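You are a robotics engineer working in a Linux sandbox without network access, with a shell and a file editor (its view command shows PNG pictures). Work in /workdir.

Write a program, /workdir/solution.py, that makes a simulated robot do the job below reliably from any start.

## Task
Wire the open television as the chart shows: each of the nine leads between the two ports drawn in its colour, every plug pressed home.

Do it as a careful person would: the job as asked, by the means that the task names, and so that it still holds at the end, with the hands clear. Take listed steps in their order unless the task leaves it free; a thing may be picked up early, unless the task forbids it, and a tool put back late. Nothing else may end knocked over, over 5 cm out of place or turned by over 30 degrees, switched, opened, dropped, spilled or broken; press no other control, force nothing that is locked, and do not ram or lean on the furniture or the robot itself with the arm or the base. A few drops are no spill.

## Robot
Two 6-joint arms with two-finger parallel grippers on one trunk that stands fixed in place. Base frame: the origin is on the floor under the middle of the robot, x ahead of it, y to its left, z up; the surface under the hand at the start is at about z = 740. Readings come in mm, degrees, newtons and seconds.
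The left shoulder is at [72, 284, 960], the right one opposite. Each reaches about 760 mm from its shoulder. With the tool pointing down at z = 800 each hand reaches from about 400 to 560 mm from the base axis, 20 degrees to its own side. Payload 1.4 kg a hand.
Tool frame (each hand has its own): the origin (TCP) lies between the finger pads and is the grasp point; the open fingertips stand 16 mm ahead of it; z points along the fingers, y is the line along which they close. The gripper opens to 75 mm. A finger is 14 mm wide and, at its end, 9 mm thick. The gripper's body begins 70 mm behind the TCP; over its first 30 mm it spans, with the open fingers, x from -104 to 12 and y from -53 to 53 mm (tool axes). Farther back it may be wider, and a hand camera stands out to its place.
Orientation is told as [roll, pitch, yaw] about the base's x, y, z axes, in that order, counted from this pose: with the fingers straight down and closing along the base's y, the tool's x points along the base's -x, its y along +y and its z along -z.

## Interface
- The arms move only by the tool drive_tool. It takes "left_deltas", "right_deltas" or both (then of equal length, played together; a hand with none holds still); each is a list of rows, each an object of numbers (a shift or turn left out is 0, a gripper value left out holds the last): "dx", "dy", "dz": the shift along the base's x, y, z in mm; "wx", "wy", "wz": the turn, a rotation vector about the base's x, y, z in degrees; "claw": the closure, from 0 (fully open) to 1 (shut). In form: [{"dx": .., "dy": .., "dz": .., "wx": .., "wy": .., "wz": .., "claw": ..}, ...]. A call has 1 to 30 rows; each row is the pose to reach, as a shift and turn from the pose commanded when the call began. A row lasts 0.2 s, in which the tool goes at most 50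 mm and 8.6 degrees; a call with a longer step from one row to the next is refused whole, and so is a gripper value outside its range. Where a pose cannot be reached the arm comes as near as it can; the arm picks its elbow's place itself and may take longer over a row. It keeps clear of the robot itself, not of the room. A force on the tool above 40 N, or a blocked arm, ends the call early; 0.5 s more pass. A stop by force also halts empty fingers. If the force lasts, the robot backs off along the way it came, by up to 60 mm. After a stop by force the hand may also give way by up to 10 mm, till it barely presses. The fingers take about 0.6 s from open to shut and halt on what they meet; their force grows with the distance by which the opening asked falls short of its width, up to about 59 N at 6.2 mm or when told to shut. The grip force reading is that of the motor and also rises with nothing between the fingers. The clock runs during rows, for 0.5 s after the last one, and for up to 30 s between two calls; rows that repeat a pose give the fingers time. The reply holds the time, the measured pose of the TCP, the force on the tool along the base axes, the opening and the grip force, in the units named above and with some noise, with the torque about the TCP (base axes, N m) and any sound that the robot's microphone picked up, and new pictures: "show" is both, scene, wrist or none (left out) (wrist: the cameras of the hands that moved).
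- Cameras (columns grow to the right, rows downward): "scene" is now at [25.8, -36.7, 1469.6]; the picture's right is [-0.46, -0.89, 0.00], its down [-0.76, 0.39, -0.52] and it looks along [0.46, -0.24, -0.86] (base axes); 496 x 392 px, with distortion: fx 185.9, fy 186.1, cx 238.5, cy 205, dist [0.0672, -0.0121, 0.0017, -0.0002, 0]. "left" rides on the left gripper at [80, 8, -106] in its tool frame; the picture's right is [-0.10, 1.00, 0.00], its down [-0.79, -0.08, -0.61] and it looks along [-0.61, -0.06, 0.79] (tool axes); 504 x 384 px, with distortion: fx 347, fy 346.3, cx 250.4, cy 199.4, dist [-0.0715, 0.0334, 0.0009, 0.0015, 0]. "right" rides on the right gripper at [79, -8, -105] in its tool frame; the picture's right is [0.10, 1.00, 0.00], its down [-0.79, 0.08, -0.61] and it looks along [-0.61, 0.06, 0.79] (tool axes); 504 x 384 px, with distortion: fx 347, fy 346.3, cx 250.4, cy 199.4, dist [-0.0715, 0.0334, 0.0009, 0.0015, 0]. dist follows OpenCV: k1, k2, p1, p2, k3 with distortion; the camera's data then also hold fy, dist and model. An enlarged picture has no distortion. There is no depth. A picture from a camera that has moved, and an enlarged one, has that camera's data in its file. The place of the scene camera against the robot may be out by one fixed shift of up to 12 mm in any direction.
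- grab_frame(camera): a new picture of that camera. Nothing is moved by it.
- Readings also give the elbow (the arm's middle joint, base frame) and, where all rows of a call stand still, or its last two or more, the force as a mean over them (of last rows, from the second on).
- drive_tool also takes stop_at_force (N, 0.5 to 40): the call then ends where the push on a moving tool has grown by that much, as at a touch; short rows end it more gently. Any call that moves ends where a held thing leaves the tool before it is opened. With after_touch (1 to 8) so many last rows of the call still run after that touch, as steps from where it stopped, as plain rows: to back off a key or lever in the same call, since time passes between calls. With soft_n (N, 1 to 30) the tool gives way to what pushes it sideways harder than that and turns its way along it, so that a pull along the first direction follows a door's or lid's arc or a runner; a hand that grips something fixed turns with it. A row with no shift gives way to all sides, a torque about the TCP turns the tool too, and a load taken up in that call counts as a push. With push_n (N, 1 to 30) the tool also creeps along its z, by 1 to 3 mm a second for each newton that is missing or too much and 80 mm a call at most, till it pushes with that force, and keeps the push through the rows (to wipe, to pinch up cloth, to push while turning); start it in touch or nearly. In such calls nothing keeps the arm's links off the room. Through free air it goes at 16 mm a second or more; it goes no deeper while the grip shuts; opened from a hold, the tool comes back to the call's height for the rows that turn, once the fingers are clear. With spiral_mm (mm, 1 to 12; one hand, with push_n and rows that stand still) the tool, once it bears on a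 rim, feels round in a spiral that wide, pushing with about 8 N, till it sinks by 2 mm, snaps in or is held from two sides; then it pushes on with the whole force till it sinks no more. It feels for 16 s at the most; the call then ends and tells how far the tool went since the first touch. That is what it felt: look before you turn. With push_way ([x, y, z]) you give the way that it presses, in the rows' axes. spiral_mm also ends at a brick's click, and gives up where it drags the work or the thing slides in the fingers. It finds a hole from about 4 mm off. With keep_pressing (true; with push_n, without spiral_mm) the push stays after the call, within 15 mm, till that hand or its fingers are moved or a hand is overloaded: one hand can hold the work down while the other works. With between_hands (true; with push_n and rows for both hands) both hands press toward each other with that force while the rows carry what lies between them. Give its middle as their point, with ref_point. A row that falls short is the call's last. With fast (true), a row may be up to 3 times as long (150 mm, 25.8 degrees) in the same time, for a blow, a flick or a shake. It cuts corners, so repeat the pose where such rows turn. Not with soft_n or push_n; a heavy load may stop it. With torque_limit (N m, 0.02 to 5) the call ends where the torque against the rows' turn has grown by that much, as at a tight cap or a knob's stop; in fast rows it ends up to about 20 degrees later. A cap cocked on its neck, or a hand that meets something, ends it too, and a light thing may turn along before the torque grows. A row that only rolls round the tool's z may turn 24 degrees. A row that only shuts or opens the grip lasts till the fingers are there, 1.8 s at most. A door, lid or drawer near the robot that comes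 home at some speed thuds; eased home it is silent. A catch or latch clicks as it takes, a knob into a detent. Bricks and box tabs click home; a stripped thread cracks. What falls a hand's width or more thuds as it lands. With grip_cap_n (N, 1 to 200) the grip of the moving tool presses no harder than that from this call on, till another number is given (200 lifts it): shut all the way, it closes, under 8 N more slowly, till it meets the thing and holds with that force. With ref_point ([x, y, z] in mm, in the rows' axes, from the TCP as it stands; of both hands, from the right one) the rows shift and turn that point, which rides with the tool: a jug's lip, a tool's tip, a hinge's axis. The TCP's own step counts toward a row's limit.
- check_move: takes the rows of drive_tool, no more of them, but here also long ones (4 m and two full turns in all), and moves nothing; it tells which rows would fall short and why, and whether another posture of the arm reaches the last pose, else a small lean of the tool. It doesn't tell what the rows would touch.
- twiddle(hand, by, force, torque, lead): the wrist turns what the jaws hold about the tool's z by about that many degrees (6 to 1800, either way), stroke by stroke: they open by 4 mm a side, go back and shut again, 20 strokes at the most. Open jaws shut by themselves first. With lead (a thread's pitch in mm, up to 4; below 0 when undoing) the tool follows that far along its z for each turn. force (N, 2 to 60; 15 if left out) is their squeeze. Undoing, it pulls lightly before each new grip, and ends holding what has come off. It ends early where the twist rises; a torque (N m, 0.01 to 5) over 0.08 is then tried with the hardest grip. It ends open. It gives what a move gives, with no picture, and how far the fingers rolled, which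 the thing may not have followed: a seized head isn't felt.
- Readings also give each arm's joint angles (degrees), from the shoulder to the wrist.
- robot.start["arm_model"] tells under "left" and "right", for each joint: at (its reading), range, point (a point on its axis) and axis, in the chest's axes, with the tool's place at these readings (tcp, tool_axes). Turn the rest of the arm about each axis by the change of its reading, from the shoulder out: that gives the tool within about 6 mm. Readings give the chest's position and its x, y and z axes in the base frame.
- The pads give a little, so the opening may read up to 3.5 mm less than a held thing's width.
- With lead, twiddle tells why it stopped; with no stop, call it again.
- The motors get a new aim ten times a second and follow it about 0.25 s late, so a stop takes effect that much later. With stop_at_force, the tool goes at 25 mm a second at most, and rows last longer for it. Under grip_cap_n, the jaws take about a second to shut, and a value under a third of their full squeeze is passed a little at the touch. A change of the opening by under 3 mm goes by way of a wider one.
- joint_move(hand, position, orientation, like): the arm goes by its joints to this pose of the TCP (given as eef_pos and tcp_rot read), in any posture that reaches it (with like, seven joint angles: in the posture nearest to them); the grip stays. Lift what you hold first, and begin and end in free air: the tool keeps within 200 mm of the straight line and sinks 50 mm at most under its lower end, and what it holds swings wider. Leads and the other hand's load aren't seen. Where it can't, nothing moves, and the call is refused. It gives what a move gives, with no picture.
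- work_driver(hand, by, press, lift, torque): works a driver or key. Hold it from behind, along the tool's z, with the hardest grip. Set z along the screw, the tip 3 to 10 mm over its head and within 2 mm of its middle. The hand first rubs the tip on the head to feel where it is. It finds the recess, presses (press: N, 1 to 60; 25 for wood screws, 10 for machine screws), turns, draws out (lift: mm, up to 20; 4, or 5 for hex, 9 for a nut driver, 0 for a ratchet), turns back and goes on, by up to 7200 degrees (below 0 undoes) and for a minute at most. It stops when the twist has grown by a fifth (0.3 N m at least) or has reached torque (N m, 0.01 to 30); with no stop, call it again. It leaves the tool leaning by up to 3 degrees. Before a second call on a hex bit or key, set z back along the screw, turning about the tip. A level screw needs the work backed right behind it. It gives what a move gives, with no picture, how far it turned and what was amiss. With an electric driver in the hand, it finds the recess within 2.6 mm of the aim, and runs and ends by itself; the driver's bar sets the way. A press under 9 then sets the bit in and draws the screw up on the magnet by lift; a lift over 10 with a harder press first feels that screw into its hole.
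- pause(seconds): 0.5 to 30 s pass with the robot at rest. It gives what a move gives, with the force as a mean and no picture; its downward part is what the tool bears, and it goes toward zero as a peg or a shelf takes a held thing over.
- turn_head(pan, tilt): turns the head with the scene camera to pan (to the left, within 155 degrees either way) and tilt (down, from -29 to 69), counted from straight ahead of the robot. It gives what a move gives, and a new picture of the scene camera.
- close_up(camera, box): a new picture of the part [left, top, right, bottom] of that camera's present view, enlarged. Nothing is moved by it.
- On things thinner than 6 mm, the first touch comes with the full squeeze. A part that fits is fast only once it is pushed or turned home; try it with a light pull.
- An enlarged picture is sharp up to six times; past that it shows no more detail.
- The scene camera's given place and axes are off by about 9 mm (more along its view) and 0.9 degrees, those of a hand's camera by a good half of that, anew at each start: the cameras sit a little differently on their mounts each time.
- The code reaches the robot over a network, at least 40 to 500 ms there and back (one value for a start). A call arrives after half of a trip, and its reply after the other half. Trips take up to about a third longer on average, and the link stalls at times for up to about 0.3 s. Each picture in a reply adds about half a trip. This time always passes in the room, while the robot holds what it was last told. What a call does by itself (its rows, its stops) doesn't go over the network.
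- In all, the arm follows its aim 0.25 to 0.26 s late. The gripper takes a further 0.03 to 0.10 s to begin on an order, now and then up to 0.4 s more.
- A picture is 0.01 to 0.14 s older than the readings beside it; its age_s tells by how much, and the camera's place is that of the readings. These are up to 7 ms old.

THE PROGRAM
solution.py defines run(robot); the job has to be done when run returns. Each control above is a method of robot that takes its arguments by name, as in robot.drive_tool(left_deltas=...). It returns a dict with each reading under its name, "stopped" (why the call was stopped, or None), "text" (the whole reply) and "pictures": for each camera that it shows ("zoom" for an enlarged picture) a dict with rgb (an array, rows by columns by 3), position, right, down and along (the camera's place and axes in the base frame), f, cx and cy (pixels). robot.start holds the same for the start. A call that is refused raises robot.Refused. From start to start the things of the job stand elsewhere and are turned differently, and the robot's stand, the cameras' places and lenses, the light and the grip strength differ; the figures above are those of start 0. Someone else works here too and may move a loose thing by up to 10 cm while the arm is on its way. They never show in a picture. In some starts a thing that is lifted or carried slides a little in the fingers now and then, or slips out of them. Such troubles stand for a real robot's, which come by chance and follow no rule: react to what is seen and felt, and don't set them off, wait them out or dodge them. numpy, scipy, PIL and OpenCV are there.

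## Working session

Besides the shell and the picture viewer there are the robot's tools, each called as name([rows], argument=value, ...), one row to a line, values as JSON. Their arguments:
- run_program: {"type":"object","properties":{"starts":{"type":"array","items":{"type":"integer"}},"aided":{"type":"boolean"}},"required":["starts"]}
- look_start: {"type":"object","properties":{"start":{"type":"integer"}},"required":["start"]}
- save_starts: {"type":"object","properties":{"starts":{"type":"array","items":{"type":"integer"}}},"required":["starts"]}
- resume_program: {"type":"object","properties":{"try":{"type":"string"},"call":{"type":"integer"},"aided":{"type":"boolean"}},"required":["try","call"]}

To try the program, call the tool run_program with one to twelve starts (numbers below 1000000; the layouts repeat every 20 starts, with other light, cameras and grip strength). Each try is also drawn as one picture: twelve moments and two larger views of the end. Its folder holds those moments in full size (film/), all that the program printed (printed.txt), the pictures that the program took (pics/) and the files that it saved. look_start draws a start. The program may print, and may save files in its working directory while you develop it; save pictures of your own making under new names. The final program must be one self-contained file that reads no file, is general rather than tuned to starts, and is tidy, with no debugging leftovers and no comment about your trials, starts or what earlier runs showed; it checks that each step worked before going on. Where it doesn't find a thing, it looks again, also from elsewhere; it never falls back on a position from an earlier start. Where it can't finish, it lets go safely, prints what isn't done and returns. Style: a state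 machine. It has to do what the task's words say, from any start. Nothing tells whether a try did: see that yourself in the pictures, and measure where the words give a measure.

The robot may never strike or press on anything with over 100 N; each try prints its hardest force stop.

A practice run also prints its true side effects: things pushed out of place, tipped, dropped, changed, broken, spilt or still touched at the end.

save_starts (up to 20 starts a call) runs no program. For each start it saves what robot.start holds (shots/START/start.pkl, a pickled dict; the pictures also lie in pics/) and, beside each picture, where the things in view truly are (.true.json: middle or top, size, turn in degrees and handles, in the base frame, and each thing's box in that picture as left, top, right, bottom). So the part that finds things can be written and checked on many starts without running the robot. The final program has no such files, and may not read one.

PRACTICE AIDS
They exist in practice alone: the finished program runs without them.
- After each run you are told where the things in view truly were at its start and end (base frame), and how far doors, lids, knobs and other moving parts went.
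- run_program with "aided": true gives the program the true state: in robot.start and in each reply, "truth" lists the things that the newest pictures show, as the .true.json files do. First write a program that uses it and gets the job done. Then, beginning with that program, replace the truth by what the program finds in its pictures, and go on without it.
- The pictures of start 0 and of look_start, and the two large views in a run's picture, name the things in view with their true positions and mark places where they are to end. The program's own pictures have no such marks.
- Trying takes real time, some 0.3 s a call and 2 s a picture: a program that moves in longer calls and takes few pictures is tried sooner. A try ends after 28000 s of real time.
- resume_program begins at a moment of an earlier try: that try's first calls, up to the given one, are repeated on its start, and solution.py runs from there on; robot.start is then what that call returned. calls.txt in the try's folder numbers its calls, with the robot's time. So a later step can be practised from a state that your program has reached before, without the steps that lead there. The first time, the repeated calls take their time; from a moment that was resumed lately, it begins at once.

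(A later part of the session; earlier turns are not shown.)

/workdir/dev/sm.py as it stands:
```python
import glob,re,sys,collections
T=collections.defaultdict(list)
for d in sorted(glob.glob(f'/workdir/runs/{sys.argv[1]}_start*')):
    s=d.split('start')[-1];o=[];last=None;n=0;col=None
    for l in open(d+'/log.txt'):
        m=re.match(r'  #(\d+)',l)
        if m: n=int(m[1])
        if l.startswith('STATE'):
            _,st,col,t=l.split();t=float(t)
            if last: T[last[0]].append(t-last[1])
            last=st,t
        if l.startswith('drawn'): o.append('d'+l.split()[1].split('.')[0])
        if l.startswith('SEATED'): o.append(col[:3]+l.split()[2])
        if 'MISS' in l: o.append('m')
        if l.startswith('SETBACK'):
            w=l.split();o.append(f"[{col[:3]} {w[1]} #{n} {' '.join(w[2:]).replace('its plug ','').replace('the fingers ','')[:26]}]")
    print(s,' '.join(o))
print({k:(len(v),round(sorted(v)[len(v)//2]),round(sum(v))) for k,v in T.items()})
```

run_program(starts=[209,218,217,214,207,219,200,202,204,211,212,213], aided=true)

```text
start 209: the program ran to its end; ended at 2262 s after 1156 calls; force stops 0; side effects: none; picture: runs/063_start209/film.png
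truly, at the start (base frame, mm): yellow lead middle [338.0, -165.0, 746.0]; yellow plug middle [225.0, -165.0, 748.0], turned -90.0 degrees; yellow plug middle [451.0, -165.0, 748.0], turned -90.0 degrees; blue lead middle [338.0, -200.0, 746.0]; blue plug middle [225.0, -200.0, 748.0], turned -90.0 degrees; blue plug middle [451.0, -200.0, 748.0], turned -90.0 degrees; brown lead middle [338.0, -235.0, 746.0]; brown plug middle [225.0, -235.0, 748.0], turned -90.0 degrees; brown plug middle [451.0, -235.0, 748.0], turned -90.0 degrees; green lead middle [338.0, -270.0, 746.0]; green plug middle [225.0, -270.0, 748.0], turned -90.0 degrees; green plug middle [451.0, -270.0, 748.0], turned -90.0 degrees; white lead middle [338.0, -305.0, 746.0]; white plug middle [225.0, -305.0, 748.0], turned -90.0 degrees; white plug middle [451.0, -305.0, 748.0], turned -90.0 degrees; pink lead middle [338.0, -340.0, 746.0]
truly, at the end (base frame, mm): yellow lead middle [240.0, 66.0, 842.0]; yellow plug middle [201.0, 63.0, 793.0], turned -87.0 degrees; yellow plug middle [276.0, 37.0, 793.0], turned -90.0 degrees; blue lead middle [385.0, 95.0, 843.0]; blue plug middle [374.0, 46.0, 793.0], turned -87.0 degrees; blue plug middle [419.0, 117.0, 793.0], turned -87.0 degrees; brown lead middle [234.0, 293.0, 799.0]; brown plug middle [199.0, 269.0, 793.0], turned -86.0 degrees; brown plug middle [269.0, 269.0, 793.0], turned -90.0 degrees; green lead middle [240.0, 0.0, 815.0]; green plug middle [208.0, -17.0, 793.0], turned -89.0 degrees; green plug middle [277.0, -9.0, 792.0], turned -88.0 degrees; white lead middle [323.0, 124.0, 834.0]; white plug middle [326.0, 161.0, 793.0], turned -90.0 degrees; white plug middle [329.0, 85.0, 793.0], turned -88.0 degrees; pink lead middle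 [389.0, 263.0, 845.0]
All leads are wired.

start 218: the program ran to its end; ended at 2476 s after 1186 calls; force stops 0; side effects: none; picture: runs/063_start218/film.png
truly, at the start (base frame, mm): yellow lead middle [347.0, -130.0, 746.0]; yellow plug middle [235.0, -123.0, 748.0], turned -94.0 degrees; yellow plug middle [460.0, -138.0, 748.0], turned -94.0 degrees; blue lead middle [345.0, -165.0, 746.0]; blue plug middle [232.0, -157.0, 748.0], turned -94.0 degrees; blue plug middle [458.0, -173.0, 748.0], turned -94.0 degrees; brown lead middle [343.0, -200.0, 746.0]; brown plug middle [230.0, -192.0, 748.0], turned -94.0 degrees; brown plug middle [455.0, -208.0, 748.0], turned -94.0 degrees; green lead middle [340.0, -235.0, 746.0]; green plug middle [227.0, -227.0, 748.0], turned -94.0 degrees; green plug middle [453.0, -243.0, 748.0], turned -94.0 degrees; white lead middle [338.0, -270.0, 746.0]; white plug middle [225.0, -262.0, 748.0], turned -94.0 degrees; white plug middle [451.0, -277.0, 748.0], turned -94.0 degrees; pink lead middle [335.0, -305.0, 746.0]
truly, at the end (base frame, mm): yellow lead middle [278.0, 112.0, 847.0]; yellow plug middle [236.0, 127.0, 793.0], turned -86.0 degrees; yellow plug middle [312.0, 104.0, 793.0], turned -86.0 degrees; blue lead middle [419.0, 168.0, 841.0]; blue plug middle [409.0, 116.0, 793.0], turned -85.0 degrees; blue plug middle [452.0, 190.0, 793.0], turned -86.0 degrees; brown lead middle [260.0, 358.0, 802.0]; brown plug middle [227.0, 333.0, 793.0], turned -84.0 degrees; brown plug middle [297.0, 335.0, 793.0], turned -88.0 degrees; green lead middle [283.0, 57.0, 846.0]; green plug middle [246.0, 47.0, 792.0], turned -87.0 degrees; green plug middle [315.0, 58.0, 793.0], turned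 -86.0 degrees; white lead middle [349.0, 188.0, 831.0]; white plug middle [358.0, 229.0, 793.0], turned -88.0 degrees; white plug middle [363.0, 153.0, 793.0], turned -86.0 degrees; pink lead middle [422.0, 347.0, 806.0]
All leads are wired.

start 217: the program ran to its end; ended at 2030 s after 1112 calls; force stops 0; side effects: none; picture: runs/063_start217/film.png
truly, at the start (base frame, mm): yellow lead middle [334.0, -169.0, 746.0]; yellow plug middle [221.0, -174.0, 748.0], turned -87.0 degrees; yellow plug middle [447.0, -164.0, 748.0], turned -87.0 degrees; blue lead middle [336.0, -204.0, 746.0]; blue plug middle [223.0, -209.0, 748.0], turned -87.0 degrees; blue plug middle [449.0, -199.0, 748.0], turned -87.0 degrees; brown lead middle [337.0, -239.0, 746.0]; brown plug middle [224.0, -244.0, 748.0], turned -87.0 degrees; brown plug middle [450.0, -234.0, 748.0], turned -87.0 degrees; green lead middle [339.0, -274.0, 746.0]; green plug middle [226.0, -279.0, 748.0], turned -87.0 degrees; green plug middle [452.0, -269.0, 748.0], turned -87.0 degrees; white lead middle [340.0, -309.0, 746.0]; white plug middle [227.0, -314.0, 748.0], turned -87.0 degrees; white plug middle [453.0, -304.0, 748.0], turned -87.0 degrees; pink lead middle [342.0, -344.0, 746.0]
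truly, at the end (base frame, mm): yellow lead middle [286.0, 63.0, 848.0]; yellow plug middle [246.0, 74.0, 793.0], turned -85.0 degrees; yellow plug middle [322.0, 53.0, 793.0], turned -86.0 degrees; blue lead middle [428.0, 118.0, 842.0]; blue plug middle [419.0, 68.0, 793.0], turned -83.0 degrees; blue plug middle [460.0, 142.0, 793.0], turned -85.0 degrees; brown lead middle [263.0, 300.0, 843.0]; brown plug middle [231.0, 279.0, 793.0], turned -83.0 degrees; brown plug middle [302.0, 284.0, 793.0], turned -87.0 degrees; green lead middle [294.0, 6.0, 848.0]; green plug middle [257.0, -6.0, 792.0], turned -86.0 degrees; green plug middle [327.0, 7.0, 792.0], turned -85.0 degrees; white lead middle [360.0, 141.0, 835.0]; white plug middle [365.0, 179.0, 793.0], turned -86.0 degrees; white plug middle [372.0, 103.0, 793.0], turned -86.0 degrees; pink lead middle [422.0, 287.0, 843.0]
All leads are wired.

start 214: the program ran to its end; ended at 2062 s after 1153 calls; force stops 0; side effects: none; picture: runs/063_start214/film.png
truly, at the start (base frame, mm): yellow lead middle [336.0, -171.0, 746.0]; yellow plug middle [223.0, -174.0, 748.0], turned -89.0 degrees; yellow plug middle [449.0, -169.0, 748.0], turned -89.0 degrees; blue lead middle [337.0, -206.0, 746.0]; blue plug middle [224.0, -209.0, 748.0], turned -89.0 degrees; blue plug middle [450.0, -204.0, 748.0], turned -89.0 degrees; brown lead middle [337.0, -241.0, 746.0]; brown plug middle [224.0, -244.0, 748.0], turned -89.0 degrees; brown plug middle [450.0, -239.0, 748.0], turned -89.0 degrees; green lead middle [338.0, -276.0, 746.0]; green plug middle [225.0, -279.0, 748.0], turned -89.0 degrees; green plug middle [451.0, -274.0, 748.0], turned -89.0 degrees; white lead middle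 [339.0, -311.0, 746.0]; white plug middle [226.0, -314.0, 748.0], turned -89.0 degrees; white plug middle [452.0, -309.0, 748.0], turned -89.0 degrees; pink lead middle [339.0, -346.0, 746.0]
truly, at the end (base frame, mm): yellow lead middle [289.0, 97.0, 849.0]; yellow plug middle [248.0, 104.0, 793.0], turned -88.0 degrees; yellow plug middle [323.0, 79.0, 793.0], turned -89.0 degrees; blue lead middle [430.0, 140.0, 840.0]; blue plug middle [421.0, 89.0, 793.0], turned -86.0 degrees; blue plug middle [465.0, 161.0, 793.0], turned -88.0 degrees; brown lead middle [278.0, 320.0, 849.0]; brown plug middle [244.0, 310.0, 793.0], turned -86.0 degrees; brown plug middle [314.0, 311.0, 793.0], turned -90.0 degrees; green lead middle [292.0, 37.0, 846.0]; green plug middle [255.0, 24.0, 792.0], turned -89.0 degrees; green plug middle [325.0, 33.0, 792.0], turned -88.0 degrees; white lead middle [363.0, 165.0, 833.0]; white plug middle [372.0, 203.0, 793.0], turned -88.0 degrees; white plug middle [375.0, 127.0, 793.0], turned -88.0 degrees; pink lead middle [434.0, 321.0, 819.0]
All leads are wired.

start 207: the program ran to its end; ended at 2379 s after 1206 calls; force stops 0; side effects: none; picture: runs/063_start207/film.png
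truly, at the start (base frame, mm): yellow lead middle [346.0, -215.0, 746.0]; yellow plug middle [233.0, -213.0, 748.0], turned -91.0 degrees; yellow plug middle [459.0, -218.0, 748.0], turned -91.0 degrees; blue lead middle [345.0, -250.0, 746.0]; blue plug middle [232.0, -248.0, 748.0], turned -91.0 degrees; blue plug middle [458.0, -253.0, 748.0], turned -91.0 degrees; brown lead middle [344.0, -285.0, 746.0]; brown plug middle [231.0, -283.0, 748.0], turned -91.0 degrees; brown plug middle [457.0, -288.0, 748.0], turned -91.0 degrees; green lead middle [343.0, -320.0, 746.0]; green plug middle [231.0, -318.0, 748.0], turned -91.0 degrees; green plug middle [456.0, -323.0, 748.0], turned -91.0 degrees; white lead middle [343.0, -355.0, 746.0]; white plug middle [230.0, -353.0, 748.0], turned -91.0 degrees; white plug middle [456.0, -358.0, 748.0], turned -91.0 degrees; pink lead middle [342.0, -390.0, 746.0]
truly, at the end (base frame, mm): yellow lead middle [273.0, 13.0, 849.0]; yellow plug middle [234.0, 21.0, 793.0], turned -81.0 degrees; yellow plug middle [312.0, 5.0, 793.0], turned -81.0 degrees; blue lead middle [406.0, 82.0, 826.0]; blue plug middle [407.0, 26.0, 793.0], turned -79.0 degrees; blue plug middle [443.0, 103.0, 793.0], turned -81.0 degrees; brown lead middle [226.0, 255.0, 833.0]; brown plug middle [206.0, 225.0, 793.0], turned -79.0 degrees; brown plug middle [275.0, 234.0, 793.0], turned -83.0 degrees; green lead middle [275.0, -26.0, 824.0]; green plug middle [251.0, -57.0, 792.0], turned -82.0 degrees; green plug middle [319.0, -40.0, 792.0], turned -81.0 degrees; white lead middle [341.0, 92.0, 831.0]; white plug middle [346.0, 134.0, 793.0], turned -82.0 degrees; white plug middle [358.0, 59.0, 793.0], turned -81.0 degrees; pink lead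 middle [395.0, 232.0, 850.0]
All leads are wired.

start 219: the program ran to its end; ended at 2605 s after 1175 calls; force stops 0; side effects: tw yellow a is still touched; tw yellow lead is still touched; picture: runs/063_start219/film.png
truly, at the start (base frame, mm): yellow lead middle [338.0, -115.0, 746.0]; yellow plug middle [225.0, -115.0, 748.0], turned -90.0 degrees; yellow plug middle [451.0, -115.0, 748.0], turned -90.0 degrees; blue lead middle [338.0, -150.0, 746.0]; blue plug middle [225.0, -150.0, 748.0], turned -90.0 degrees; blue plug middle [451.0, -150.0, 748.0], turned -90.0 degrees; brown lead middle [338.0, -185.0, 746.0]; brown plug middle [225.0, -185.0, 748.0], turned -90.0 degrees; brown plug middle [451.0, -185.0, 748.0], turned -90.0 degrees; green lead middle [338.0, -220.0, 746.0]; green plug middle [225.0, -220.0, 748.0], turned -90.0 degrees; green plug middle [451.0, -220.0, 748.0], turned -90.0 degrees; white lead middle [338.0, -255.0, 746.0]; white plug middle [225.0, -255.0, 748.0], turned -90.0 degrees; white plug middle [451.0, -255.0, 748.0], turned -90.0 degrees; pink lead middle [338.0, -290.0, 746.0]
truly, at the end (base frame, mm): yellow lead middle [298.0, -194.0, 831.0]; yellow plug middle [317.0, -184.0, 857.0], turned -175.0 degrees; yellow plug middle [314.0, -171.0, 751.0], turned 151.0 degrees; blue lead middle [415.0, 150.0, 848.0]; brown lead middle [255.0, 337.0, 848.0]; green lead middle [298.0, -225.0, 746.0]; green plug middle [185.0, -223.0, 748.0], turned -91.0 degrees; green plug middle [411.0, -224.0, 748.0], turned -89.0 degrees; white lead middle [338.0, 178.0, 832.0]; pink lead middle [419.0, 324.0, 843.0]; purple lead middle [427.0, 21.0, 849.0]; purple plug middle [403.0, 42.0, 793.0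], turned -88.0 degrees; red lead middle [267.0, 188.0, 844.0]; orange lead middle [362.0, -14.0, 850.0]; orange plug middle [340.0, 10.0, 793.0], turned -88.0 degrees; orange plug middle [390.0, -34.0, 792.0], turned -88.0 degrees
time cap

start 200: the program ran to its end; ended at 2468 s after 1125 calls; force stops 0; side effects: none; picture: runs/063_start200/film.png
truly, at the start (base frame, mm): yellow lead middle [388.0, -165.0, 746.0]; yellow plug middle [275.0, -165.0, 748.0], turned -90.0 degrees; yellow plug middle [501.0, -165.0, 748.0], turned -90.0 degrees; blue lead middle [388.0, -200.0, 746.0]; blue plug middle [275.0, -200.0, 748.0], turned -90.0 degrees; blue plug middle [501.0, -200.0, 748.0], turned -90.0 degrees; brown lead middle [388.0, -235.0, 746.0]; brown plug middle [275.0, -235.0, 748.0], turned -90.0 degrees; brown plug middle [501.0, -235.0, 748.0], turned -90.0 degrees; green lead middle [388.0, -270.0, 746.0]; green plug middle [275.0, -270.0, 748.0], turned -90.0 degrees; green plug middle [501.0, -270.0, 748.0], turned -90.0 degrees; white lead middle [388.0, -305.0, 746.0]; white plug middle [275.0, -305.0, 748.0], turned -90.0 degrees; white plug middle [501.0, -305.0, 748.0], turned -90.0 degrees; pink lead middle [388.0, -340.0, 746.0]
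truly, at the end (base frame, mm): yellow lead middle [290.0, 45.0, 848.0]; yellow plug middle [249.0, 60.0, 793.0], turned -89.0 degrees; yellow plug middle [324.0, 33.0, 793.0], turned -89.0 degrees; blue lead middle [435.0, 89.0, 843.0]; blue plug middle [421.0, 41.0, 793.0], turned -87.0 degrees; blue plug middle [467.0, 112.0, 793.0], turned -88.0 degrees; brown lead middle [279.0, 290.0, 838.0]; brown plug middle [249.0, 266.0, 793.0], turned -87.0 degrees; brown plug middle [319.0, 265.0, 793.0], turned -91.0 degrees; green lead middle [296.0, -25.0, 844.0]; green plug middle [255.0, -20.0, 792.0], turned -89.0 degrees; green plug middle [325.0, -13.0, 792.0], turned -89.0 degrees; white lead middle [358.0, 108.0, 825.0]; white plug middle [375.0, 156.0, 793.0], turned -90.0 degrees; white plug middle [377.0, 80.0, 793.0], turned -90.0 degrees; pink lead middle [438.0, 249.0, 848.0]
All leads are wired.

start 202: the program ran to its end; ended at 2086 s after 1149 calls; force stops 0; side effects: none; picture: runs/063_start202/film.png
truly, at the start (base frame, mm): yellow lead middle [391.0, -218.0, 746.0]; yellow plug middle [278.0, -211.0, 748.0], turned -94.0 degrees; yellow plug middle [504.0, -226.0, 748.0], turned -94.0 degrees; blue lead middle [389.0, -253.0, 746.0]; blue plug middle [276.0, -246.0, 748.0], turned -94.0 degrees; blue plug middle [501.0, -261.0, 748.0], turned -94.0 degrees; brown lead middle [386.0, -288.0, 746.0]; brown plug middle [274.0, -280.0, 748.0], turned -94.0 degrees; brown plug middle [499.0, -296.0, 748.0], turned -94.0 degrees; green lead middle [384.0, -323.0, 746.0]; green plug middle [271.0, -315.0, 748.0], turned -94.0 degrees; green plug middle [497.0, -331.0, 748.0], turned -94.0 degrees; white lead middle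 [382.0, -358.0, 746.0]; white plug middle [269.0, -350.0, 748.0], turned -94.0 degrees; white plug middle [494.0, -366.0, 748.0], turned -94.0 degrees; pink lead middle [379.0, -393.0, 746.0]
truly, at the end (base frame, mm): yellow lead middle [330.0, 51.0, 847.0]; yellow plug middle [293.0, 55.0, 793.0], turned -85.0 degrees; yellow plug middle [369.0, 34.0, 793.0], turned -86.0 degrees; blue lead middle [467.0, 102.0, 829.0]; blue plug middle [466.0, 48.0, 793.0], turned -83.0 degrees; blue plug middle [507.0, 122.0, 793.0], turned -85.0 degrees; brown lead middle [310.0, 272.0, 847.0]; brown plug middle [278.0, 261.0, 793.0], turned -84.0 degrees; brown plug middle [349.0, 265.0, 793.0], turned -86.0 degrees; green lead middle [334.0, -11.0, 846.0]; green plug middle [304.0, -24.0, 792.0], turned -86.0 degrees; green plug middle [373.0, -12.0, 792.0], turned -85.0 degrees; white lead middle [416.0, 126.0, 832.0]; white plug middle [412.0, 160.0, 793.0], turned -85.0 degrees; white plug middle [419.0, 84.0, 793.0], turned -85.0 degrees; pink lead middle [473.0, 250.0, 802.0]
All leads are wired.

start 204: the program ran to its end; ended at 2604 s after 1279 calls; force stops 0; side effects: tw green b is still touched; picture: runs/063_start204/film.png
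truly, at the start (base frame, mm): yellow lead middle [350.0, -215.0, 746.0]; yellow plug middle [237.0, -212.0, 748.0], turned -92.0 degrees; yellow plug middle [463.0, -218.0, 748.0], turned -92.0 degrees; blue lead middle [349.0, -250.0, 746.0]; blue plug middle [236.0, -247.0, 748.0], turned -92.0 degrees; blue plug middle [462.0, -253.0, 748.0], turned -92.0 degrees; brown lead middle [348.0, -285.0, 746.0]; brown plug middle [235.0, -282.0, 748.0], turned -92.0 degrees; brown plug middle [461.0, -288.0, 748.0], turned -92.0 degrees; green lead middle [347.0, -320.0, 746.0]; green plug middle [234.0, -317.0, 748.0], turned -92.0 degrees; green plug middle [460.0, -323.0, 748.0], turned -92.0 degrees; white lead middle [346.0, -355.0, 746.0]; white plug middle [233.0, -352.0, 748.0], turned -92.0 degrees; white plug middle [459.0, -358.0, 748.0], turned -92.0 degrees; pink lead middle [345.0, -390.0, 746.0]
truly, at the end (base frame, mm): yellow lead middle [267.0, 23.0, 846.0]; yellow plug middle [227.0, 36.0, 793.0], turned -88.0 degrees; yellow plug middle [302.0, 9.0, 793.0], turned -90.0 degrees; blue lead middle [407.0, 69.0, 836.0]; blue plug middle [400.0, 16.0, 793.0], turned -88.0 degrees; blue plug middle [446.0, 87.0, 793.0], turned -89.0 degrees; brown lead middle [260.0, 259.0, 845.0]; brown plug middle [228.0, 242.0, 793.0], turned -87.0 degrees; brown plug middle [299.0, 241.0, 793.0], turned -91.0 degrees; green lead middle [306.0, -139.0, 908.0]; green plug middle [304.0, -143.0, 808.0], turned -178.0 degrees; green plug middle [309.0, -189.0, 984.0], turned -179.0 degrees; white lead middle [342.0, 93.0, 831.0]; white plug middle [354.0, 132.0, 793.0], turned -91.0 degrees; white plug middle [355.0, 56.0, 793.0], turned -89.0 degrees; pink lead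 middle [426.0, 244.0, 816.0]
time cap

start 211: the program ran to its end; ended at 2576 s after 1425 calls; force stops 0; side effects: none; picture: runs/063_start211/film.png
truly, at the start (base frame, mm): yellow lead middle [401.0, -225.0, 746.0]; yellow plug middle [289.0, -212.0, 748.0], turned -97.0 degrees; blue lead middle [397.0, -260.0, 746.0]; blue plug middle [284.0, -246.0, 748.0], turned -97.0 degrees; blue plug middle [509.0, -274.0, 748.0], turned -97.0 degrees; brown lead middle [392.0, -295.0, 746.0]; brown plug middle [280.0, -281.0, 748.0], turned -97.0 degrees; brown plug middle [505.0, -308.0, 748.0], turned -97.0 degrees; green lead middle [388.0, -329.0, 746.0]; green plug middle [276.0, -316.0, 748.0], turned -97.0 degrees; green plug middle [500.0, -343.0, 748.0], turned -97.0 degrees; white lead middle [384.0, -364.0, 746.0]; white plug middle [272.0, -351.0, 748.0], turned -97.0 degrees; white plug middle [496.0, -378.0, 748.0], turned -97.0 degrees; pink lead middle [380.0, -399.0, 746.0]; pink plug middle [268.0, -385.0, 748.0], turned -97.0 degrees
truly, at the end (base frame, mm): yellow lead middle [336.0, 17.0, 849.0]; yellow plug middle [299.0, 31.0, 793.0], turned -90.0 degrees; yellow plug middle [374.0, 4.0, 793.0], turned -91.0 degrees; blue lead middle [478.0, 64.0, 830.0]; blue plug middle [472.0, 10.0, 793.0], turned -88.0 degrees; blue plug middle [519.0, 80.0, 793.0], turned -91.0 degrees; brown lead middle [337.0, 238.0, 851.0]; brown plug middle [303.0, 237.0, 793.0], turned -88.0 degrees; brown plug middle [373.0, 235.0, 793.0], turned -91.0 degrees; green lead middle [349.0, -331.0, 750.0]; green plug middle [257.0, -361.0, 751.0], turned -38.0 degrees; green plug middle [456.0, -342.0, 751.0], turned -123.0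 degrees; white lead middle [416.0, 83.0, 835.0]; white plug middle [427.0, 126.0, 793.0], turned -91.0 degrees; white plug middle [428.0, 50.0, 793.0], turned -91.0 degrees; pink lead middle [502.0, 209.0, 805.0]
Not done: the green lead has 0 of its 2 plugs in.

start 212: the program ran to its end; ended at 2601 s after 1279 calls; force stops 0; side effects: tw green a is still touched; tw green b is still touched; tw green lead is still touched; picture: runs/063_start212/film.png
truly, at the start (base frame, mm): yellow lead middle [393.0, -123.0, 746.0]; yellow plug middle [281.0, -117.0, 748.0], turned -93.0 degrees; yellow plug middle [506.0, -130.0, 748.0], turned -93.0 degrees; blue lead middle [391.0, -158.0, 746.0]; blue plug middle [278.0, -151.0, 748.0], turned -93.0 degrees; blue plug middle [504.0, -165.0, 748.0], turned -93.0 degrees; brown lead middle [389.0, -193.0, 746.0]; brown plug middle [276.0, -186.0, 748.0], turned -93.0 degrees; brown plug middle [502.0, -200.0, 748.0], turned -93.0 degrees; green lead middle [387.0, -228.0, 746.0]; green plug middle [274.0, -221.0, 748.0], turned -93.0 degrees; green plug middle [500.0, -235.0, 748.0], turned -93.0 degrees; white lead middle [385.0, -263.0, 746.0]; white plug middle [272.0, -256.0, 748.0], turned -93.0 degrees; white plug middle [498.0, -270.0, 748.0], turned -93.0 degrees; pink lead middle [383.0, -298.0, 746.0]
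truly, at the end (base frame, mm): yellow lead middle [315.0, 100.0, 848.0]; yellow plug middle [276.0, 114.0, 793.0], turned -89.0 degrees; yellow plug middle [351.0, 87.0, 793.0], turned -89.0 degrees; blue lead middle [460.0, 146.0, 839.0]; blue plug middle [494.0, 165.0, 793.0], turned -89.0 degrees; green lead middle [320.0, -25.0, 841.0]; green plug middle [281.0, 32.0, 811.0], turned -90.0 degrees; green plug middle [342.0, -127.0, 847.0], turned -160.0 degrees; white lead middle [393.0, 170.0, 836.0]; white plug middle [404.0, 134.0, 793.0], turned -89.0 degrees; purple plug middle [449.0, 30.0, 793.0], turned -89.0 degrees; red lead middle [321.0, 174.0, 840.0]; red plug middle [350.0, 133.0, 793.0], turned -90.0 degrees; orange lead middle [410.0, -27.0, 848.0]; orange plug middle [434.0, -46.0, 793.0], turned -89.0 degrees; lead tray middle [320.0, -256.0, 744.0], turned -92.0 degrees
time cap

start 213: the program ran to its end; ended at 2602 s after 1461 calls; force stops 0; side effects: tw green b is still touched; picture: runs/063_start213/film.png
truly, at the start (base frame, mm): yellow lead middle [340.0, -167.0, 746.0]; yellow plug middle [227.0, -167.0, 748.0], turned -90.0 degrees; yellow plug middle [453.0, -167.0, 748.0], turned -90.0 degrees; blue lead middle [340.0, -202.0, 746.0]; blue plug middle [227.0, -202.0, 748.0], turned -90.0 degrees; blue plug middle [453.0, -202.0, 748.0], turned -90.0 degrees; brown lead middle [340.0, -237.0, 746.0]; brown plug middle [227.0, -237.0, 748.0], turned -90.0 degrees; brown plug middle [453.0, -237.0, 748.0], turned -90.0 degrees; green lead middle [340.0, -272.0, 746.0]; green plug middle [227.0, -272.0, 748.0], turned -90.0 degrees; green plug middle [453.0, -272.0, 748.0], turned -90.0 degrees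; white lead middle [340.0, -307.0, 746.0]; white plug middle [227.0, -307.0, 748.0], turned -90.0 degrees; white plug middle [453.0, -307.0, 748.0], turned -90.0 degrees; pink lead middle [340.0, -342.0, 746.0]
truly, at the end (base frame, mm): yellow lead middle [254.0, 78.0, 848.0]; green lead middle [279.0, -134.0, 818.0]; green plug middle [266.0, -94.0, 776.0], turned -98.0 degrees; green plug middle [250.0, -216.0, 856.0], turned 172.0 degrees; purple lead middle [394.0, -38.0, 848.0]; purple plug middle [375.0, -15.0, 793.0], turned -99.0 degrees; purple plug middle [416.0, -64.0, 793.0], turned -99.0 degrees; red lead middle [266.0, 150.0, 846.0]; orange lead middle [339.0, -87.0, 795.0]; orange plug middle [307.0, -36.0, 793.0], turned -100.0 degrees; orange plug middle [349.0, -88.0, 793.0], turned -97.0 degrees; lead tray middle [277.0, -306.0, 744.0], turned -89.0 degrees; open television middle [328.0, 115.0, 766.0], turned -98.0 degrees; dust blower middle [563.0, -435.0, 799.0], turned 90.0 degrees; wiring chart middle [665.0, -149.0, 873.0], turned -94.0 degrees; swab tube middle [563.0, -505.0, 787.0], turned -90.0 degrees
time cap
```

```bash
cd /workdir/dev; python sm.py 063 | cut -c1-220 | head -150
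```

```text
200 d0 d18 d31 d41 pin14 pin17 bro3 bro7 whi10 whi9 m blu13 blu16 red2 red6 pur12 pur15 yel1 yel5 ora8 ora11 [gre insert #1027 forced] m gre0 gre4
202 d0 d34 d54 pin14 pin17 bro3 bro7 m whi10 m whi9 blu13 blu16 red2 red6 pur12 pur15 yel1 yel5 m ora8 ora11 [gre insert #1054 forced] gre0 m gre4
204 d0 d29 d46 pin14 pin17 bro3 bro7 whi10 m whi9 blu13 blu16 red2 red6 pur12 pur15 yel1 m m yel5 ora8 ora11 [gre pick #995 missed its tongue] [gre insert #1067 forced] [gre retake #1082 missed its plug] [gre take #1108 
207 d0 d32 d46 pin14 m pin17 bro3 bro7 whi10 whi9 m blu13 m m blu16 m red2 red6 pur12 m pur15 yel1 yel5 ora8 ora11 [gre insert #1109 forced] gre0 gre4
209 d0 d26 d36 pin14 pin17 m bro3 bro7 whi10 whi9 blu13 blu16 red2 red6 pur12 pur15 yel1 yel5 ora8 ora11 [gre insert #1020 forced] m m m gre0 gre4
211 d0 d31 d43 m pin14 pin17 m bro3 bro7 m whi10 whi9 blu13 blu16 red2 red6 m pur12 pur15 m yel1 yel5 ora8 ora11 [ora insert #1035 drive_tool was refused (ro] [gre insert #1107 forced] [gre retake #1123 missed its plug] 
212 d0 d28 d44 pin14 pin17 bro3 m m m m m m [bro insert #342 didn't go in] m m m m bro7 whi10 [whi hand_over #554 isn't where it should be] m whi9 blu13 blu16 red2 m red6 pur12 pur15 yel1 yel5 ora8 ora11 [gre insert #125
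213 d0 d27 d46 pin14 m pin17 bro3 bro7 m whi10 m whi9 blu13 m blu16 red2 red6 pur12 pur15 yel1 [yel hand_over #829 missed its plug] yel5 ora8 ora11 [gre insert #1048 forced] m m m m m m [gre insert #1168 didn't go in] [g
214 d0 d35 d37 pin14 pin17 bro3 bro7 m whi10 m whi9 blu13 blu16 red2 red6 pur12 pur15 m yel1 m yel5 m ora8 ora11 [gre insert #1052 forced] m gre0 gre4
217 d0 d38 pin14 pin17 bro3 m bro7 whi10 whi9 blu13 blu16 red2 m red6 pur12 pur15 yel1 yel5 ora8 ora11 [gre insert #1028 forced] gre0 gre4
218 d0 d29 d54 m pin14 pin17 bro3 bro7 m whi10 whi9 m blu13 blu16 red2 red6 [pur pick #646 a move was stopped (stoppe] m pur12 pur15 m yel1 m yel5 m ora8 ora11 [gre insert #1080 forced] m gre0 gre4
219 d0 d27 d40 pin14 pin17 bro3 bro7 m whi10 m m whi9 m blu13 blu16 red2 red6 m pur12 pur15 m yel1 m m yel5 [ora take #958 isn't where it should be] m m m ora8 ora11 [ora out #1088 yellow 5 0.59] [yel take #1146 doesn't 
{'survey': (12, 11, 127), 'check_reach': (12, 0, 0), 'draw_tray': (36, 48, 1258), 'choose': (118, 6, 812), 'find': (109, 2, 275), 'pick': (109, 38, 4121), 'stand': (130, 21, 2704), 'take': (130, 34, 4298), 'carry': (117,
```

```bash
cd /workdir/dev; wc -l p*.py; cat p7_job.py
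```

```text
    60 p0_dbg.py
   272 p1_geom.py
   130 p2_tv.py
   285 p3_plug.py
   107 p4_hand.py
   259 p5_arm.py
   508 p6_work.py
   404 p7_job.py
     6 p8_dbg.py
    31 pd.py
    16 plate.py
    18 plate2.py
    12 plot.py
    16 pops.py
  2124 total


# ---------------------------------------------------------------- the job

VIEWS = [(0, 60), (-20, 52), (20, 52)]  # the head's pan and tilt
TRAY = np.array([(-130, -600, TRAY_Z), (340, -90, TRAY_Z)])  # corners between which the tray may stand
ON_SET = np.array([(-90, -280, TRAY_Z), (300, 240, TRAY_Z)])
BENCH = np.array([(-160, -680, TRAY_Z), (400, 340, TRAY_Z)])
TRAY_PULL = 46.0
PASSING = plug_pose([380, -60, 1120], -60, -55) @ pose(R=rz(30))  # in the base frame, where a loose lead changes hands
SHADE_BIAS = 1.5  # so much farther a plug seems in the other hand's shade
PATIENCE = 3  # so many setbacks with one lead, and the others come first
GIVE_UP = 12


class Job:
    """The state machine. Each state is a method that gives the next one; a setback leads to `recover`."""

    def __init__(self, robot):
        self.rig = Rig(robot)
        self.left, self.right = self.rig.left, self.rig.right
        self.leads, self.lead = [], None
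        self.setbacks, self.failed = 0, None  # of the states that concern no single lead
        self.pops = 0  # so many of the pops heard are known to be of a certain plug
        self.tray, self.drawn = TRAY, 0.0
        self.lay, self.row = {}, {}  # where the leads lay at first, and after the tray was drawn
        self.chart = self.on_tray = self.plugs = self.way_up = self.trails = None

    def run(self):
        state = self.survey
        while state is not None:
            log("STATE", state.__name__, self.lead and self.lead.colour, self.rig.reply["clock"])
            try:
                if state != self.recover and any(arm.held is not None and not arm.holds() for arm in (self.left, self.right)):
                    raise Setback("a plug slipped out of the fingers")
                state = state()
            except Setback as setback:
                log("SETBACK", state.__name__, setback)
                dbg_over(self.rig)
                state = self.after(state, setback)
        self.report()

    def after(self, state, setback):
        """Counts a setback, and gives the state to go on with."""
        owner = self.lead or self
        owner.setbacks += 1
        if state != self.recover:
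            self.failed = state
        if owner.setbacks > GIVE_UP + 2:
            print(f"Stopping: {setback}.")
            return None
        return self.recover

    def report(self):
        for lead in self.leads:
            if len(lead.seated) < 2:
                print(f"Not done: the {lead.colour} lead has {len(lead.seated)} of its 2 plugs in.")
        if not self.leads:
            print("Not done: no lead is wired.")
        elif all(len(lead.seated) == 2 for lead in self.leads):
            print("All leads are wired.")

    # ------------------------------------------------------------ looking

    def views(self, first=0):
        """Parks the arms, turns the head to one view after another, and yields at each from which the set is found."""
        self.right.park()
        self.left.park()
        for pan, tilt in np.roll(VIEWS, -first, 0).tolist():
            self.rig.turn_head(pan, tilt)
            T, share = find_set(self.rig.camera)
            log("set", pan, show(T), share)
            if share > 0.4:
                self.rig.base = inv(T)
                yield

    def seek(self, leads, corners):
        """Yields for each of these leads that lies between two corners both ends' scores and poses."""
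        pic = self.rig.look(lattice(*zip(*corners)))
        pic.hide(self.chart)
        self.rig.hide_arms(pic)
        if corners[1, 1] < 0:
            pic.hide(SET_CORNERS)
        bench = map_bench(pic, *corners)
        for lead in leads:
            score, ends = find_lead(pic, bench, lead)
            log("found", lead.colour, round(score, 2), [np.r_[own, plug[:3, 3], heading(plug[:3, 2])] for own, plug in ends])
            if score > 1.15:
                yield lead, ends

    def far_plugs(self):
        """The places of the far plugs of the coloured leads that lie on the tray, each with its x axis along the lead."""
        for _ in self.views():
            for corners in (self.tray, TRAY):
                places = {}
                for lead, ends in self.seek([lead for lead in self.leads if lead.colour != "white"], corners):
                    near, far = sorted((apply(plug, BODY) for _, plug in ends), key=lambda body: body[0])
                    places[lead] = pose([*far[:2], TRAY_Z], rz(heading(far - near)))
                if len(places) > len(self.leads) / 2:
                    return places
        raise Setback("the leads aren't to be seen")

    def sightings(self, lead):
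        """Yields the ends of a lead wherever it may lie: seen on the tray, in a gap between the others, or seen farther off."""
        for _ in self.views(lead.setbacks):
            yield from (ends for _, ends in self.seek([lead], self.tray))
        if self.row and lead not in self.row:
            for place in gaps_in(self.row.values()):
                plug = place @ plug_pose(PLUG_THICKNESS / 2 * UP, 0, -90) @ pose(-BODY)
                log("gap", plug[:3, 3])
                yield [(1.0, plug), (0.0, other_end(plug))]
        for _ in self.views(lead.setbacks):
            for corners in (TRAY, ON_SET, BENCH):
                yield from (ends for _, ends in self.seek([lead], corners))

    def aim_right_hand(self):
        """Corrects the right hand's readings by a look at the set."""
        arm = self.right
        arm.move(arm.eased(pose([100, -150, 200], DOWN)), arm.eased(pose([80, -70, 150], DOWN)), opening=70)
        if not arm.sight_set():
            arm.move(arm.eased(pose([110, -10, 190], DOWN)))
            arm.sight_set()

    # ------------------------------------------------------------ before and after the wiring

    def survey(self):
        """Finds the set and reads the chart."""
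        if not self.setbacks:
            self.left.move(pose([300, 250, 1000], DOWN))
        for _ in self.views():
            chart = find_chart(self.rig.look())
            self.chart = apply(chart, SET_CORNERS * 1.2)
            pairs = read_chart(self.rig.look(self.chart), chart)
            if pairs:
                self.leads = [Lead(colour, sockets) for colour, sockets in pairs.items()]
                self.leads.sort(key=lambda lead: -mouth(lead.sockets[0]) @ [0.7, 1, 0])
                dbg_choose(self)
                return self.check_reach
        raise Setback("the set or its chart isn't to be seen")

    def check_reach(self):
        """Leaves everything untouched if the robot's own body is in the way at a port."""
        barred = [lead.colour for lead in self.leads if not all(reaches(self.left, socket) for socket in lead.sockets)]
        if barred:
            print(f"Stopping: the hand can't get at the ports of these leads: {', '.join(barred)}.")
            return None
        return self.draw_tray

    def draw_tray(self):
        """Draws the tray nearer, so that the hand that takes the leads keeps clear of what stands behind it."""
        arm, plugs = self.right, self.far_plugs()
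        self.lay, self.row = self.lay or plugs, plugs
        ends = np.array([plug[:3, 3] for plug in plugs.values()])
        self.tray = np.array([ends.min(0) - [300, 60, 0], np.minimum(ends.max(0) + [50, 60, 0], TRAY[1])])
        self.drawn = np.median([(inv(plugs[lead]) @ self.lay[lead])[0, 3] for lead in plugs if lead in self.lay])
        log("drawn", self.drawn)
        dbg_tray(self)
        if self.drawn > TRAY_PULL - 10 or self.setbacks > PATIENCE:
            return self.choose
        self.setbacks += self.on_tray is not None
        middle = ends.mean(0)
        lead = min(plugs, key=lambda lead: norm(plugs[lead][:3, 3] - middle))
        pitch = min(norm((plugs[other] - plugs[lead])[:3, 3]) for other in plugs if other is not lead)
        place = plugs[lead] @ pose([-55, 0, 0])
        self.aim_right_hand()
        arm.move(*[arm.eased(place @ pose(height * UP, DOWN)) for height in (150, 75)])
        aside = cable_offset(arm, lead, place) + np.sign(apply(inv(place), middle)[1]) * pitch / 2
        drag(arm, place @ pose([0, aside, 0]), self.drawn - TRAY_PULL)
        self.on_tray = place @ pose([self.drawn - TRAY_PULL, aside, 0])
        return self.draw_tray

    def return_tray(self):
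        """Slides the tray back."""
        arm = self.right
        if self.drawn > 20 and self.on_tray is not None and all(len(lead.seated) == 2 or dbg_skip(lead) for lead in self.leads):
            self.aim_right_hand()
            arm.move(arm.eased(self.on_tray @ pose(150 * UP, DOWN)))
            distance, self.drawn = self.drawn - 8, 0.0
            drag(arm, self.on_tray, distance)
        arm.park()
        dbg_over(self.rig)

    # ------------------------------------------------------------ one lead

    def choose(self):
        """Checks which plugs stand in their ports, and takes on the next lead."""
        for _ in self.views():
            pic = self.rig.look(SET_CORNERS)
            pic.T = inv(locate_set(pic, np.eye(4), 0, leeway((5, 5, 4), (1, 1, 2)))[0]) @ pic.T
            dbg_stands(self, pic)
            seen = [(stands_in(pic, lead, socket), lead, socket) for lead in self.leads for socket in lead.seated]
            for rank, (share, lead, socket) in enumerate(sorted(seen, key=lambda item: item[0])):
                if share < (0.85 if rank < self.rig.sounds["pop"] - self.pops else 0.2):
                    log("SETBACK", "out", lead.colour, socket, share)
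                    lead.seated.remove(socket)
            self.pops = self.rig.sounds["pop"]
            break
        waiting = [lead for lead in self.leads if len(lead.seated) < 2 and lead.setbacks < GIVE_UP]
        self.lead = min(waiting, key=lambda lead: lead.setbacks // PATIENCE, default=None)
        if self.lead is None:
            return self.return_tray
        return self.unplug if self.lead.seated else self.find

    def find(self):
        """Finds the lead, and the plug of it that the right hand reaches best. A place that has failed too often is passed over."""
        arm, lead = self.right, self.lead
        for ends in self.sightings(lead):
            (score, plug), (_, other) = sorted(ends, key=lambda end: (end[0] < 0.6, -arm.room(tongue_grasp(arm, end[1]))))
            tries = sum(norm(plug[:3, 3] - place) < 20 for place in lead.sought)
            if score >= 0.6 and arm.room(tongue_grasp(arm, plug)) > -5 and 2 * tries <= lead.setbacks + 1:
                lead.sought.append(plug[:3, 3])
                self.plugs = plug, other
                return self.pick
        raise Setback("it isn't to be seen")

    def pick(self):
        """The right hand takes one plug by its tongue and lifts the lead."""
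        arm, (plug, other) = self.right, self.plugs
        self.aim_right_hand()
        chord = apply(plug, BODY) - apply(other, BODY)
        if norm(chord) > CABLE + 5:
            plug = plug_pose(apply(plug, BODY), heading(chord), -90) @ pose(-BODY)
        plug = pick_up(arm, self.lead, plug)
        self.way_up = [arm.tool(), *way_up(arm, plug, apply(plug, BODY) - chord + BODY[2] * unit(chord))]
        arm.move(*self.way_up[1:], pace=25)
        return self.stand

    def stand(self):
        stand_plug(self.right, self.lead)
        dbg_truth(self.rig, self.lead, "standing")
        return self.take

    def come_over(self, goal):
        """Brings the open left hand from high above to 55 mm behind a pose, and corrects it by looks at the set."""
        arm = self.left
        aside = [30, np.clip(60 - goal[1, 3], 0, 110), 130]
        arm.move(arm.eased(pose([40, 200, 200], DOWN)), arm.eased(pose(aside) @ goal), opening=50)
        seen = arm.sight_set()
        arm.move(arm.eased(lifted(backed(goal, 55), 50)), arm.eased(backed(goal, 55)), pace=25)
        if not arm.sight_set(near=seen) and not seen:
            raise Setback("the left hand doesn't see the set")

    def take(self):
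        """The left hand takes the standing plug by its body."""
        left, lead, spot = self.left, self.lead, spot_for(self.lead)
        angle, fit = best_angle(left, lead.free, LIKED_ANGLE), partial(fit_standing, self.right)
        plug = plug_pose(spot + [0, 6, 0], -90, min(angle - LEAST_LEAN, -10))
        log("angle", angle)
        self.come_over(plug @ inv(held_at(angle)))
        take_body(left, lead, right_plug(left, self.right, lead, plug, angle, fit), angle, APPROACH[1:], fit)
        self.trails = None
        return self.carry

    def carry(self):
        """Both hands draw back from under the wired leads, and carry this one over them to its first port."""
        left, right, lead = self.left, self.right, self.lead
        self.trails = self.trails or {arm: [arm.aim] for arm in (left, right)}
        views = [view_held(left)]
        for way in ([0, 0, 15], [-20, -60, 10]):
            self.go({arm: [arm.eased(pose(way) @ arm.tool())] for arm in (left, right)}, 15)
        check_hold(left, lead, [*views, view_held(left)])
        self.go(ways_to(left, right, lead.free), 20)
        return self.insert

    def go(self, ways, pace):
        """Moves both hands, and keeps their poses as read for the way back."""
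        for arm, way in ways.items():
            self.trails[arm] += map(arm.as_read, way)
        self.rig.move(ways, pace)

    def insert(self):
        """The left hand presses its plug home and lets go."""
        arm, lead, socket = self.left, self.lead, self.lead.free
        views = [view_held(arm)]
        for height in (17, 10):
            arm.settle(arm.eased(at_port(arm, socket, height)), 2, 1)
            arm.sight_set(near=height < 15)
        check_hold(arm, lead, [*views, view_held(arm)])
        plug_in(arm, lead, socket)
        lead.seated.append(socket)
        log("SEATED", lead.colour, socket)
        let_go(arm)
        return self.hand_over if self.right.holds() else self.choose

    def hand_over(self):
        """The left hand takes hold of the plug that the right hand has kept."""
        left, right, lead = self.left, self.right, self.lead
        hold = held_at(best_angle(left, lead.free, LIKED_ANGLE + 3))
        measure_held(right, lead, [view_held(right)], 2, span(24, 8), 1.0)
        plug = meeting(left, right, mouth(lead.seated[0]), (hold, right.held), lead.setbacks)
        left.move(left.eased(lifted(backed(plug @ inv(hold), 100), 20)), opening=60)
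        right.move(plug @ inv(right.held), pace=15)
        right.settle(plug @ inv(right.held), 3, 1)
        right.sight_set()
        measure_held(right, lead, [view_held(right)], 2, span(16, 8), 1.0)
        take_body(left, lead, right.plug(), angle_of(hold), APPROACH, fit_fixed)
        left.held = left.held @ pose(-SHADE_BIAS * sight_line(left))
        return self.carry_on

    def carry_on(self):
        """The right hand lets go, and the left one carries the plug to the lead's second port."""
        left, right = self.left, self.right
        right.grip(40)
        right.held = None
        right.move(backed(right.tool(), 30), right.eased(lifted(backed(right.tool(), 90), 30)), pace=15)
        right.park()
        end = at_port(left, self.lead.free, 25)
        left.move(*[left.eased(T) for T in (blend(left.tool(), lifted(end, 45), 0.5), lifted(end, 45), end)], pace=20)
        return self.insert

    # ------------------------------------------------------------ after a setback

    def recover(self):
        """Draws back each hand that holds nothing, and goes on from what is still held."""
        left, right, lead = self.left, self.right, self.lead
        for arm in (left, right):
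            if not arm.holds():
                arm.held = None
                if not arm.parked():
                    withdraw(arm, *((120, 25, 17) if arm.tool()[2, 3] < 150 else (0, 70, 50)))
                arm.aim = arm.read()
        if lead is None:
            return self.failed
        if lead.setbacks >= GIVE_UP or len(lead.seated) == 2:
            return self.give_up
        if left.holds() and right.holds() != bool(lead.seated) and self.failed in (self.carry, self.carry_on):
            return self.failed
        if left.holds() and right.holds() and self.failed == self.insert:
            return self.retake
        return self.resume if right.holds() else self.give if left.holds() else self.choose

    def retake(self):
        """Carries the lead back to where its plug stood, and takes that anew while it stands between the loosened fingers."""
        left, right, lead = self.left, self.right, self.lead
        self.rig.move({arm: [arm.corrected(T) for T in trail[:0:-1]] for arm, trail in self.trails.items()}, 15)
        left.sight_set()
        stood = {arm: arm.corrected(trail[0]) for arm, trail in self.trails.items()}
        away = unit((stood[right] - stood[left])[:3, 3] * [1, 1, 0])
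        self.rig.move({left: [stood[left]], right: [pose(SET_IN * away) @ stood[right]]}, 5)
        left.held = self.trails = None
        lead.curl = SET_IN * RIGHTING
        left.grip(lead.width + 2.5)
        dbg_truth(self.rig, self.lead, "back")
        angle = best_angle(left, lead.free, LIKED_ANGLE)
        take_body(left, lead, left.tool() @ held_at(angle), angle, [(0, 12, 0), (0, 3, 0)], partial(fit_between, left, right), 2.5)
        return self.carry

    def resume(self):
        """Goes on with the lead in the right hand alone."""
        left, right = self.left, self.right
        if left.holds():
            withdraw(left, 100)
        if self.lead.seated:
            return self.hand_over
        if self.failed == self.take and self.lead.setbacks == 1:
            return self.take
        left.park()
        right.move(right.eased(lifted(right.tool(), max(290 - right.tool()[2, 3], 0))), pace=20)
        return self.stand

    def unplug(self):
        """Pulls out the one seated plug of a lead whose other plug has come loose, to begin anew."""
        arm, lead, pops = self.left, self.lead, self.rig.sounds["pop"]
        socket = lead.seated[0]
        angle = best_angle(arm, socket, LIKED_ANGLE)
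        self.come_over(upright(held_at(angle), socket, -TONGUE))
        take_body(arm, lead, seated_plug(socket), angle, [(distance, reach, 0) for distance, reach, _ in APPROACH[1:]], fit_fixed)
        lead.seated.clear()
        arm.move(lifted(arm.tool(), 40), pace=4)
        self.pops += self.rig.sounds["pop"] - pops
        return self.give

    def give(self):
        """Passes the left hand's plug to the right hand."""
        left, right, lead = self.left, self.right, self.lead
        left.move(left.eased(lifted(left.tool(), (70 if lead.seated else 240) - left.plug()[2, 3])), pace=10)
        check_hold(left, lead, [view_held(left)])
        if lead.seated:
            plug = meeting(left, right, mouth(lead.seated[0]), (left.held, BY_TONGUE), lead.setbacks)
        else:
            plug = self.rig.base @ PASSING
        left.settle(plug @ inv(left.held), 2, 1)
        right.move(right.eased(pose([100, -260, 220], DOWN)), right.eased(backed(plug @ inv(BY_TONGUE), 90)), opening=60)
        if lead.seated:
            right.sight_set()
        dbg_hang(left, right, lead, "give")
        take_tongue(right, lead, left.plug())
        withdraw(left, 30, 90, 30)
        return self.resume

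    def give_up(self):
        """Lays the lead down, where it lay if it can, and lets go of it."""
        left, right, lead = self.left, self.right, self.lead
        if left.holds():
            withdraw(left, 120)
        if right.holds():
            if not lead.seated and self.way_up:
                right.move(right.eased(lifted(right.tool(), 290 - right.tool()[2, 3])), *self.way_up[::-1], pace=20)
            withdraw(right, 120)
        return self.choose


def run(robot):
    Job(robot).run()
```

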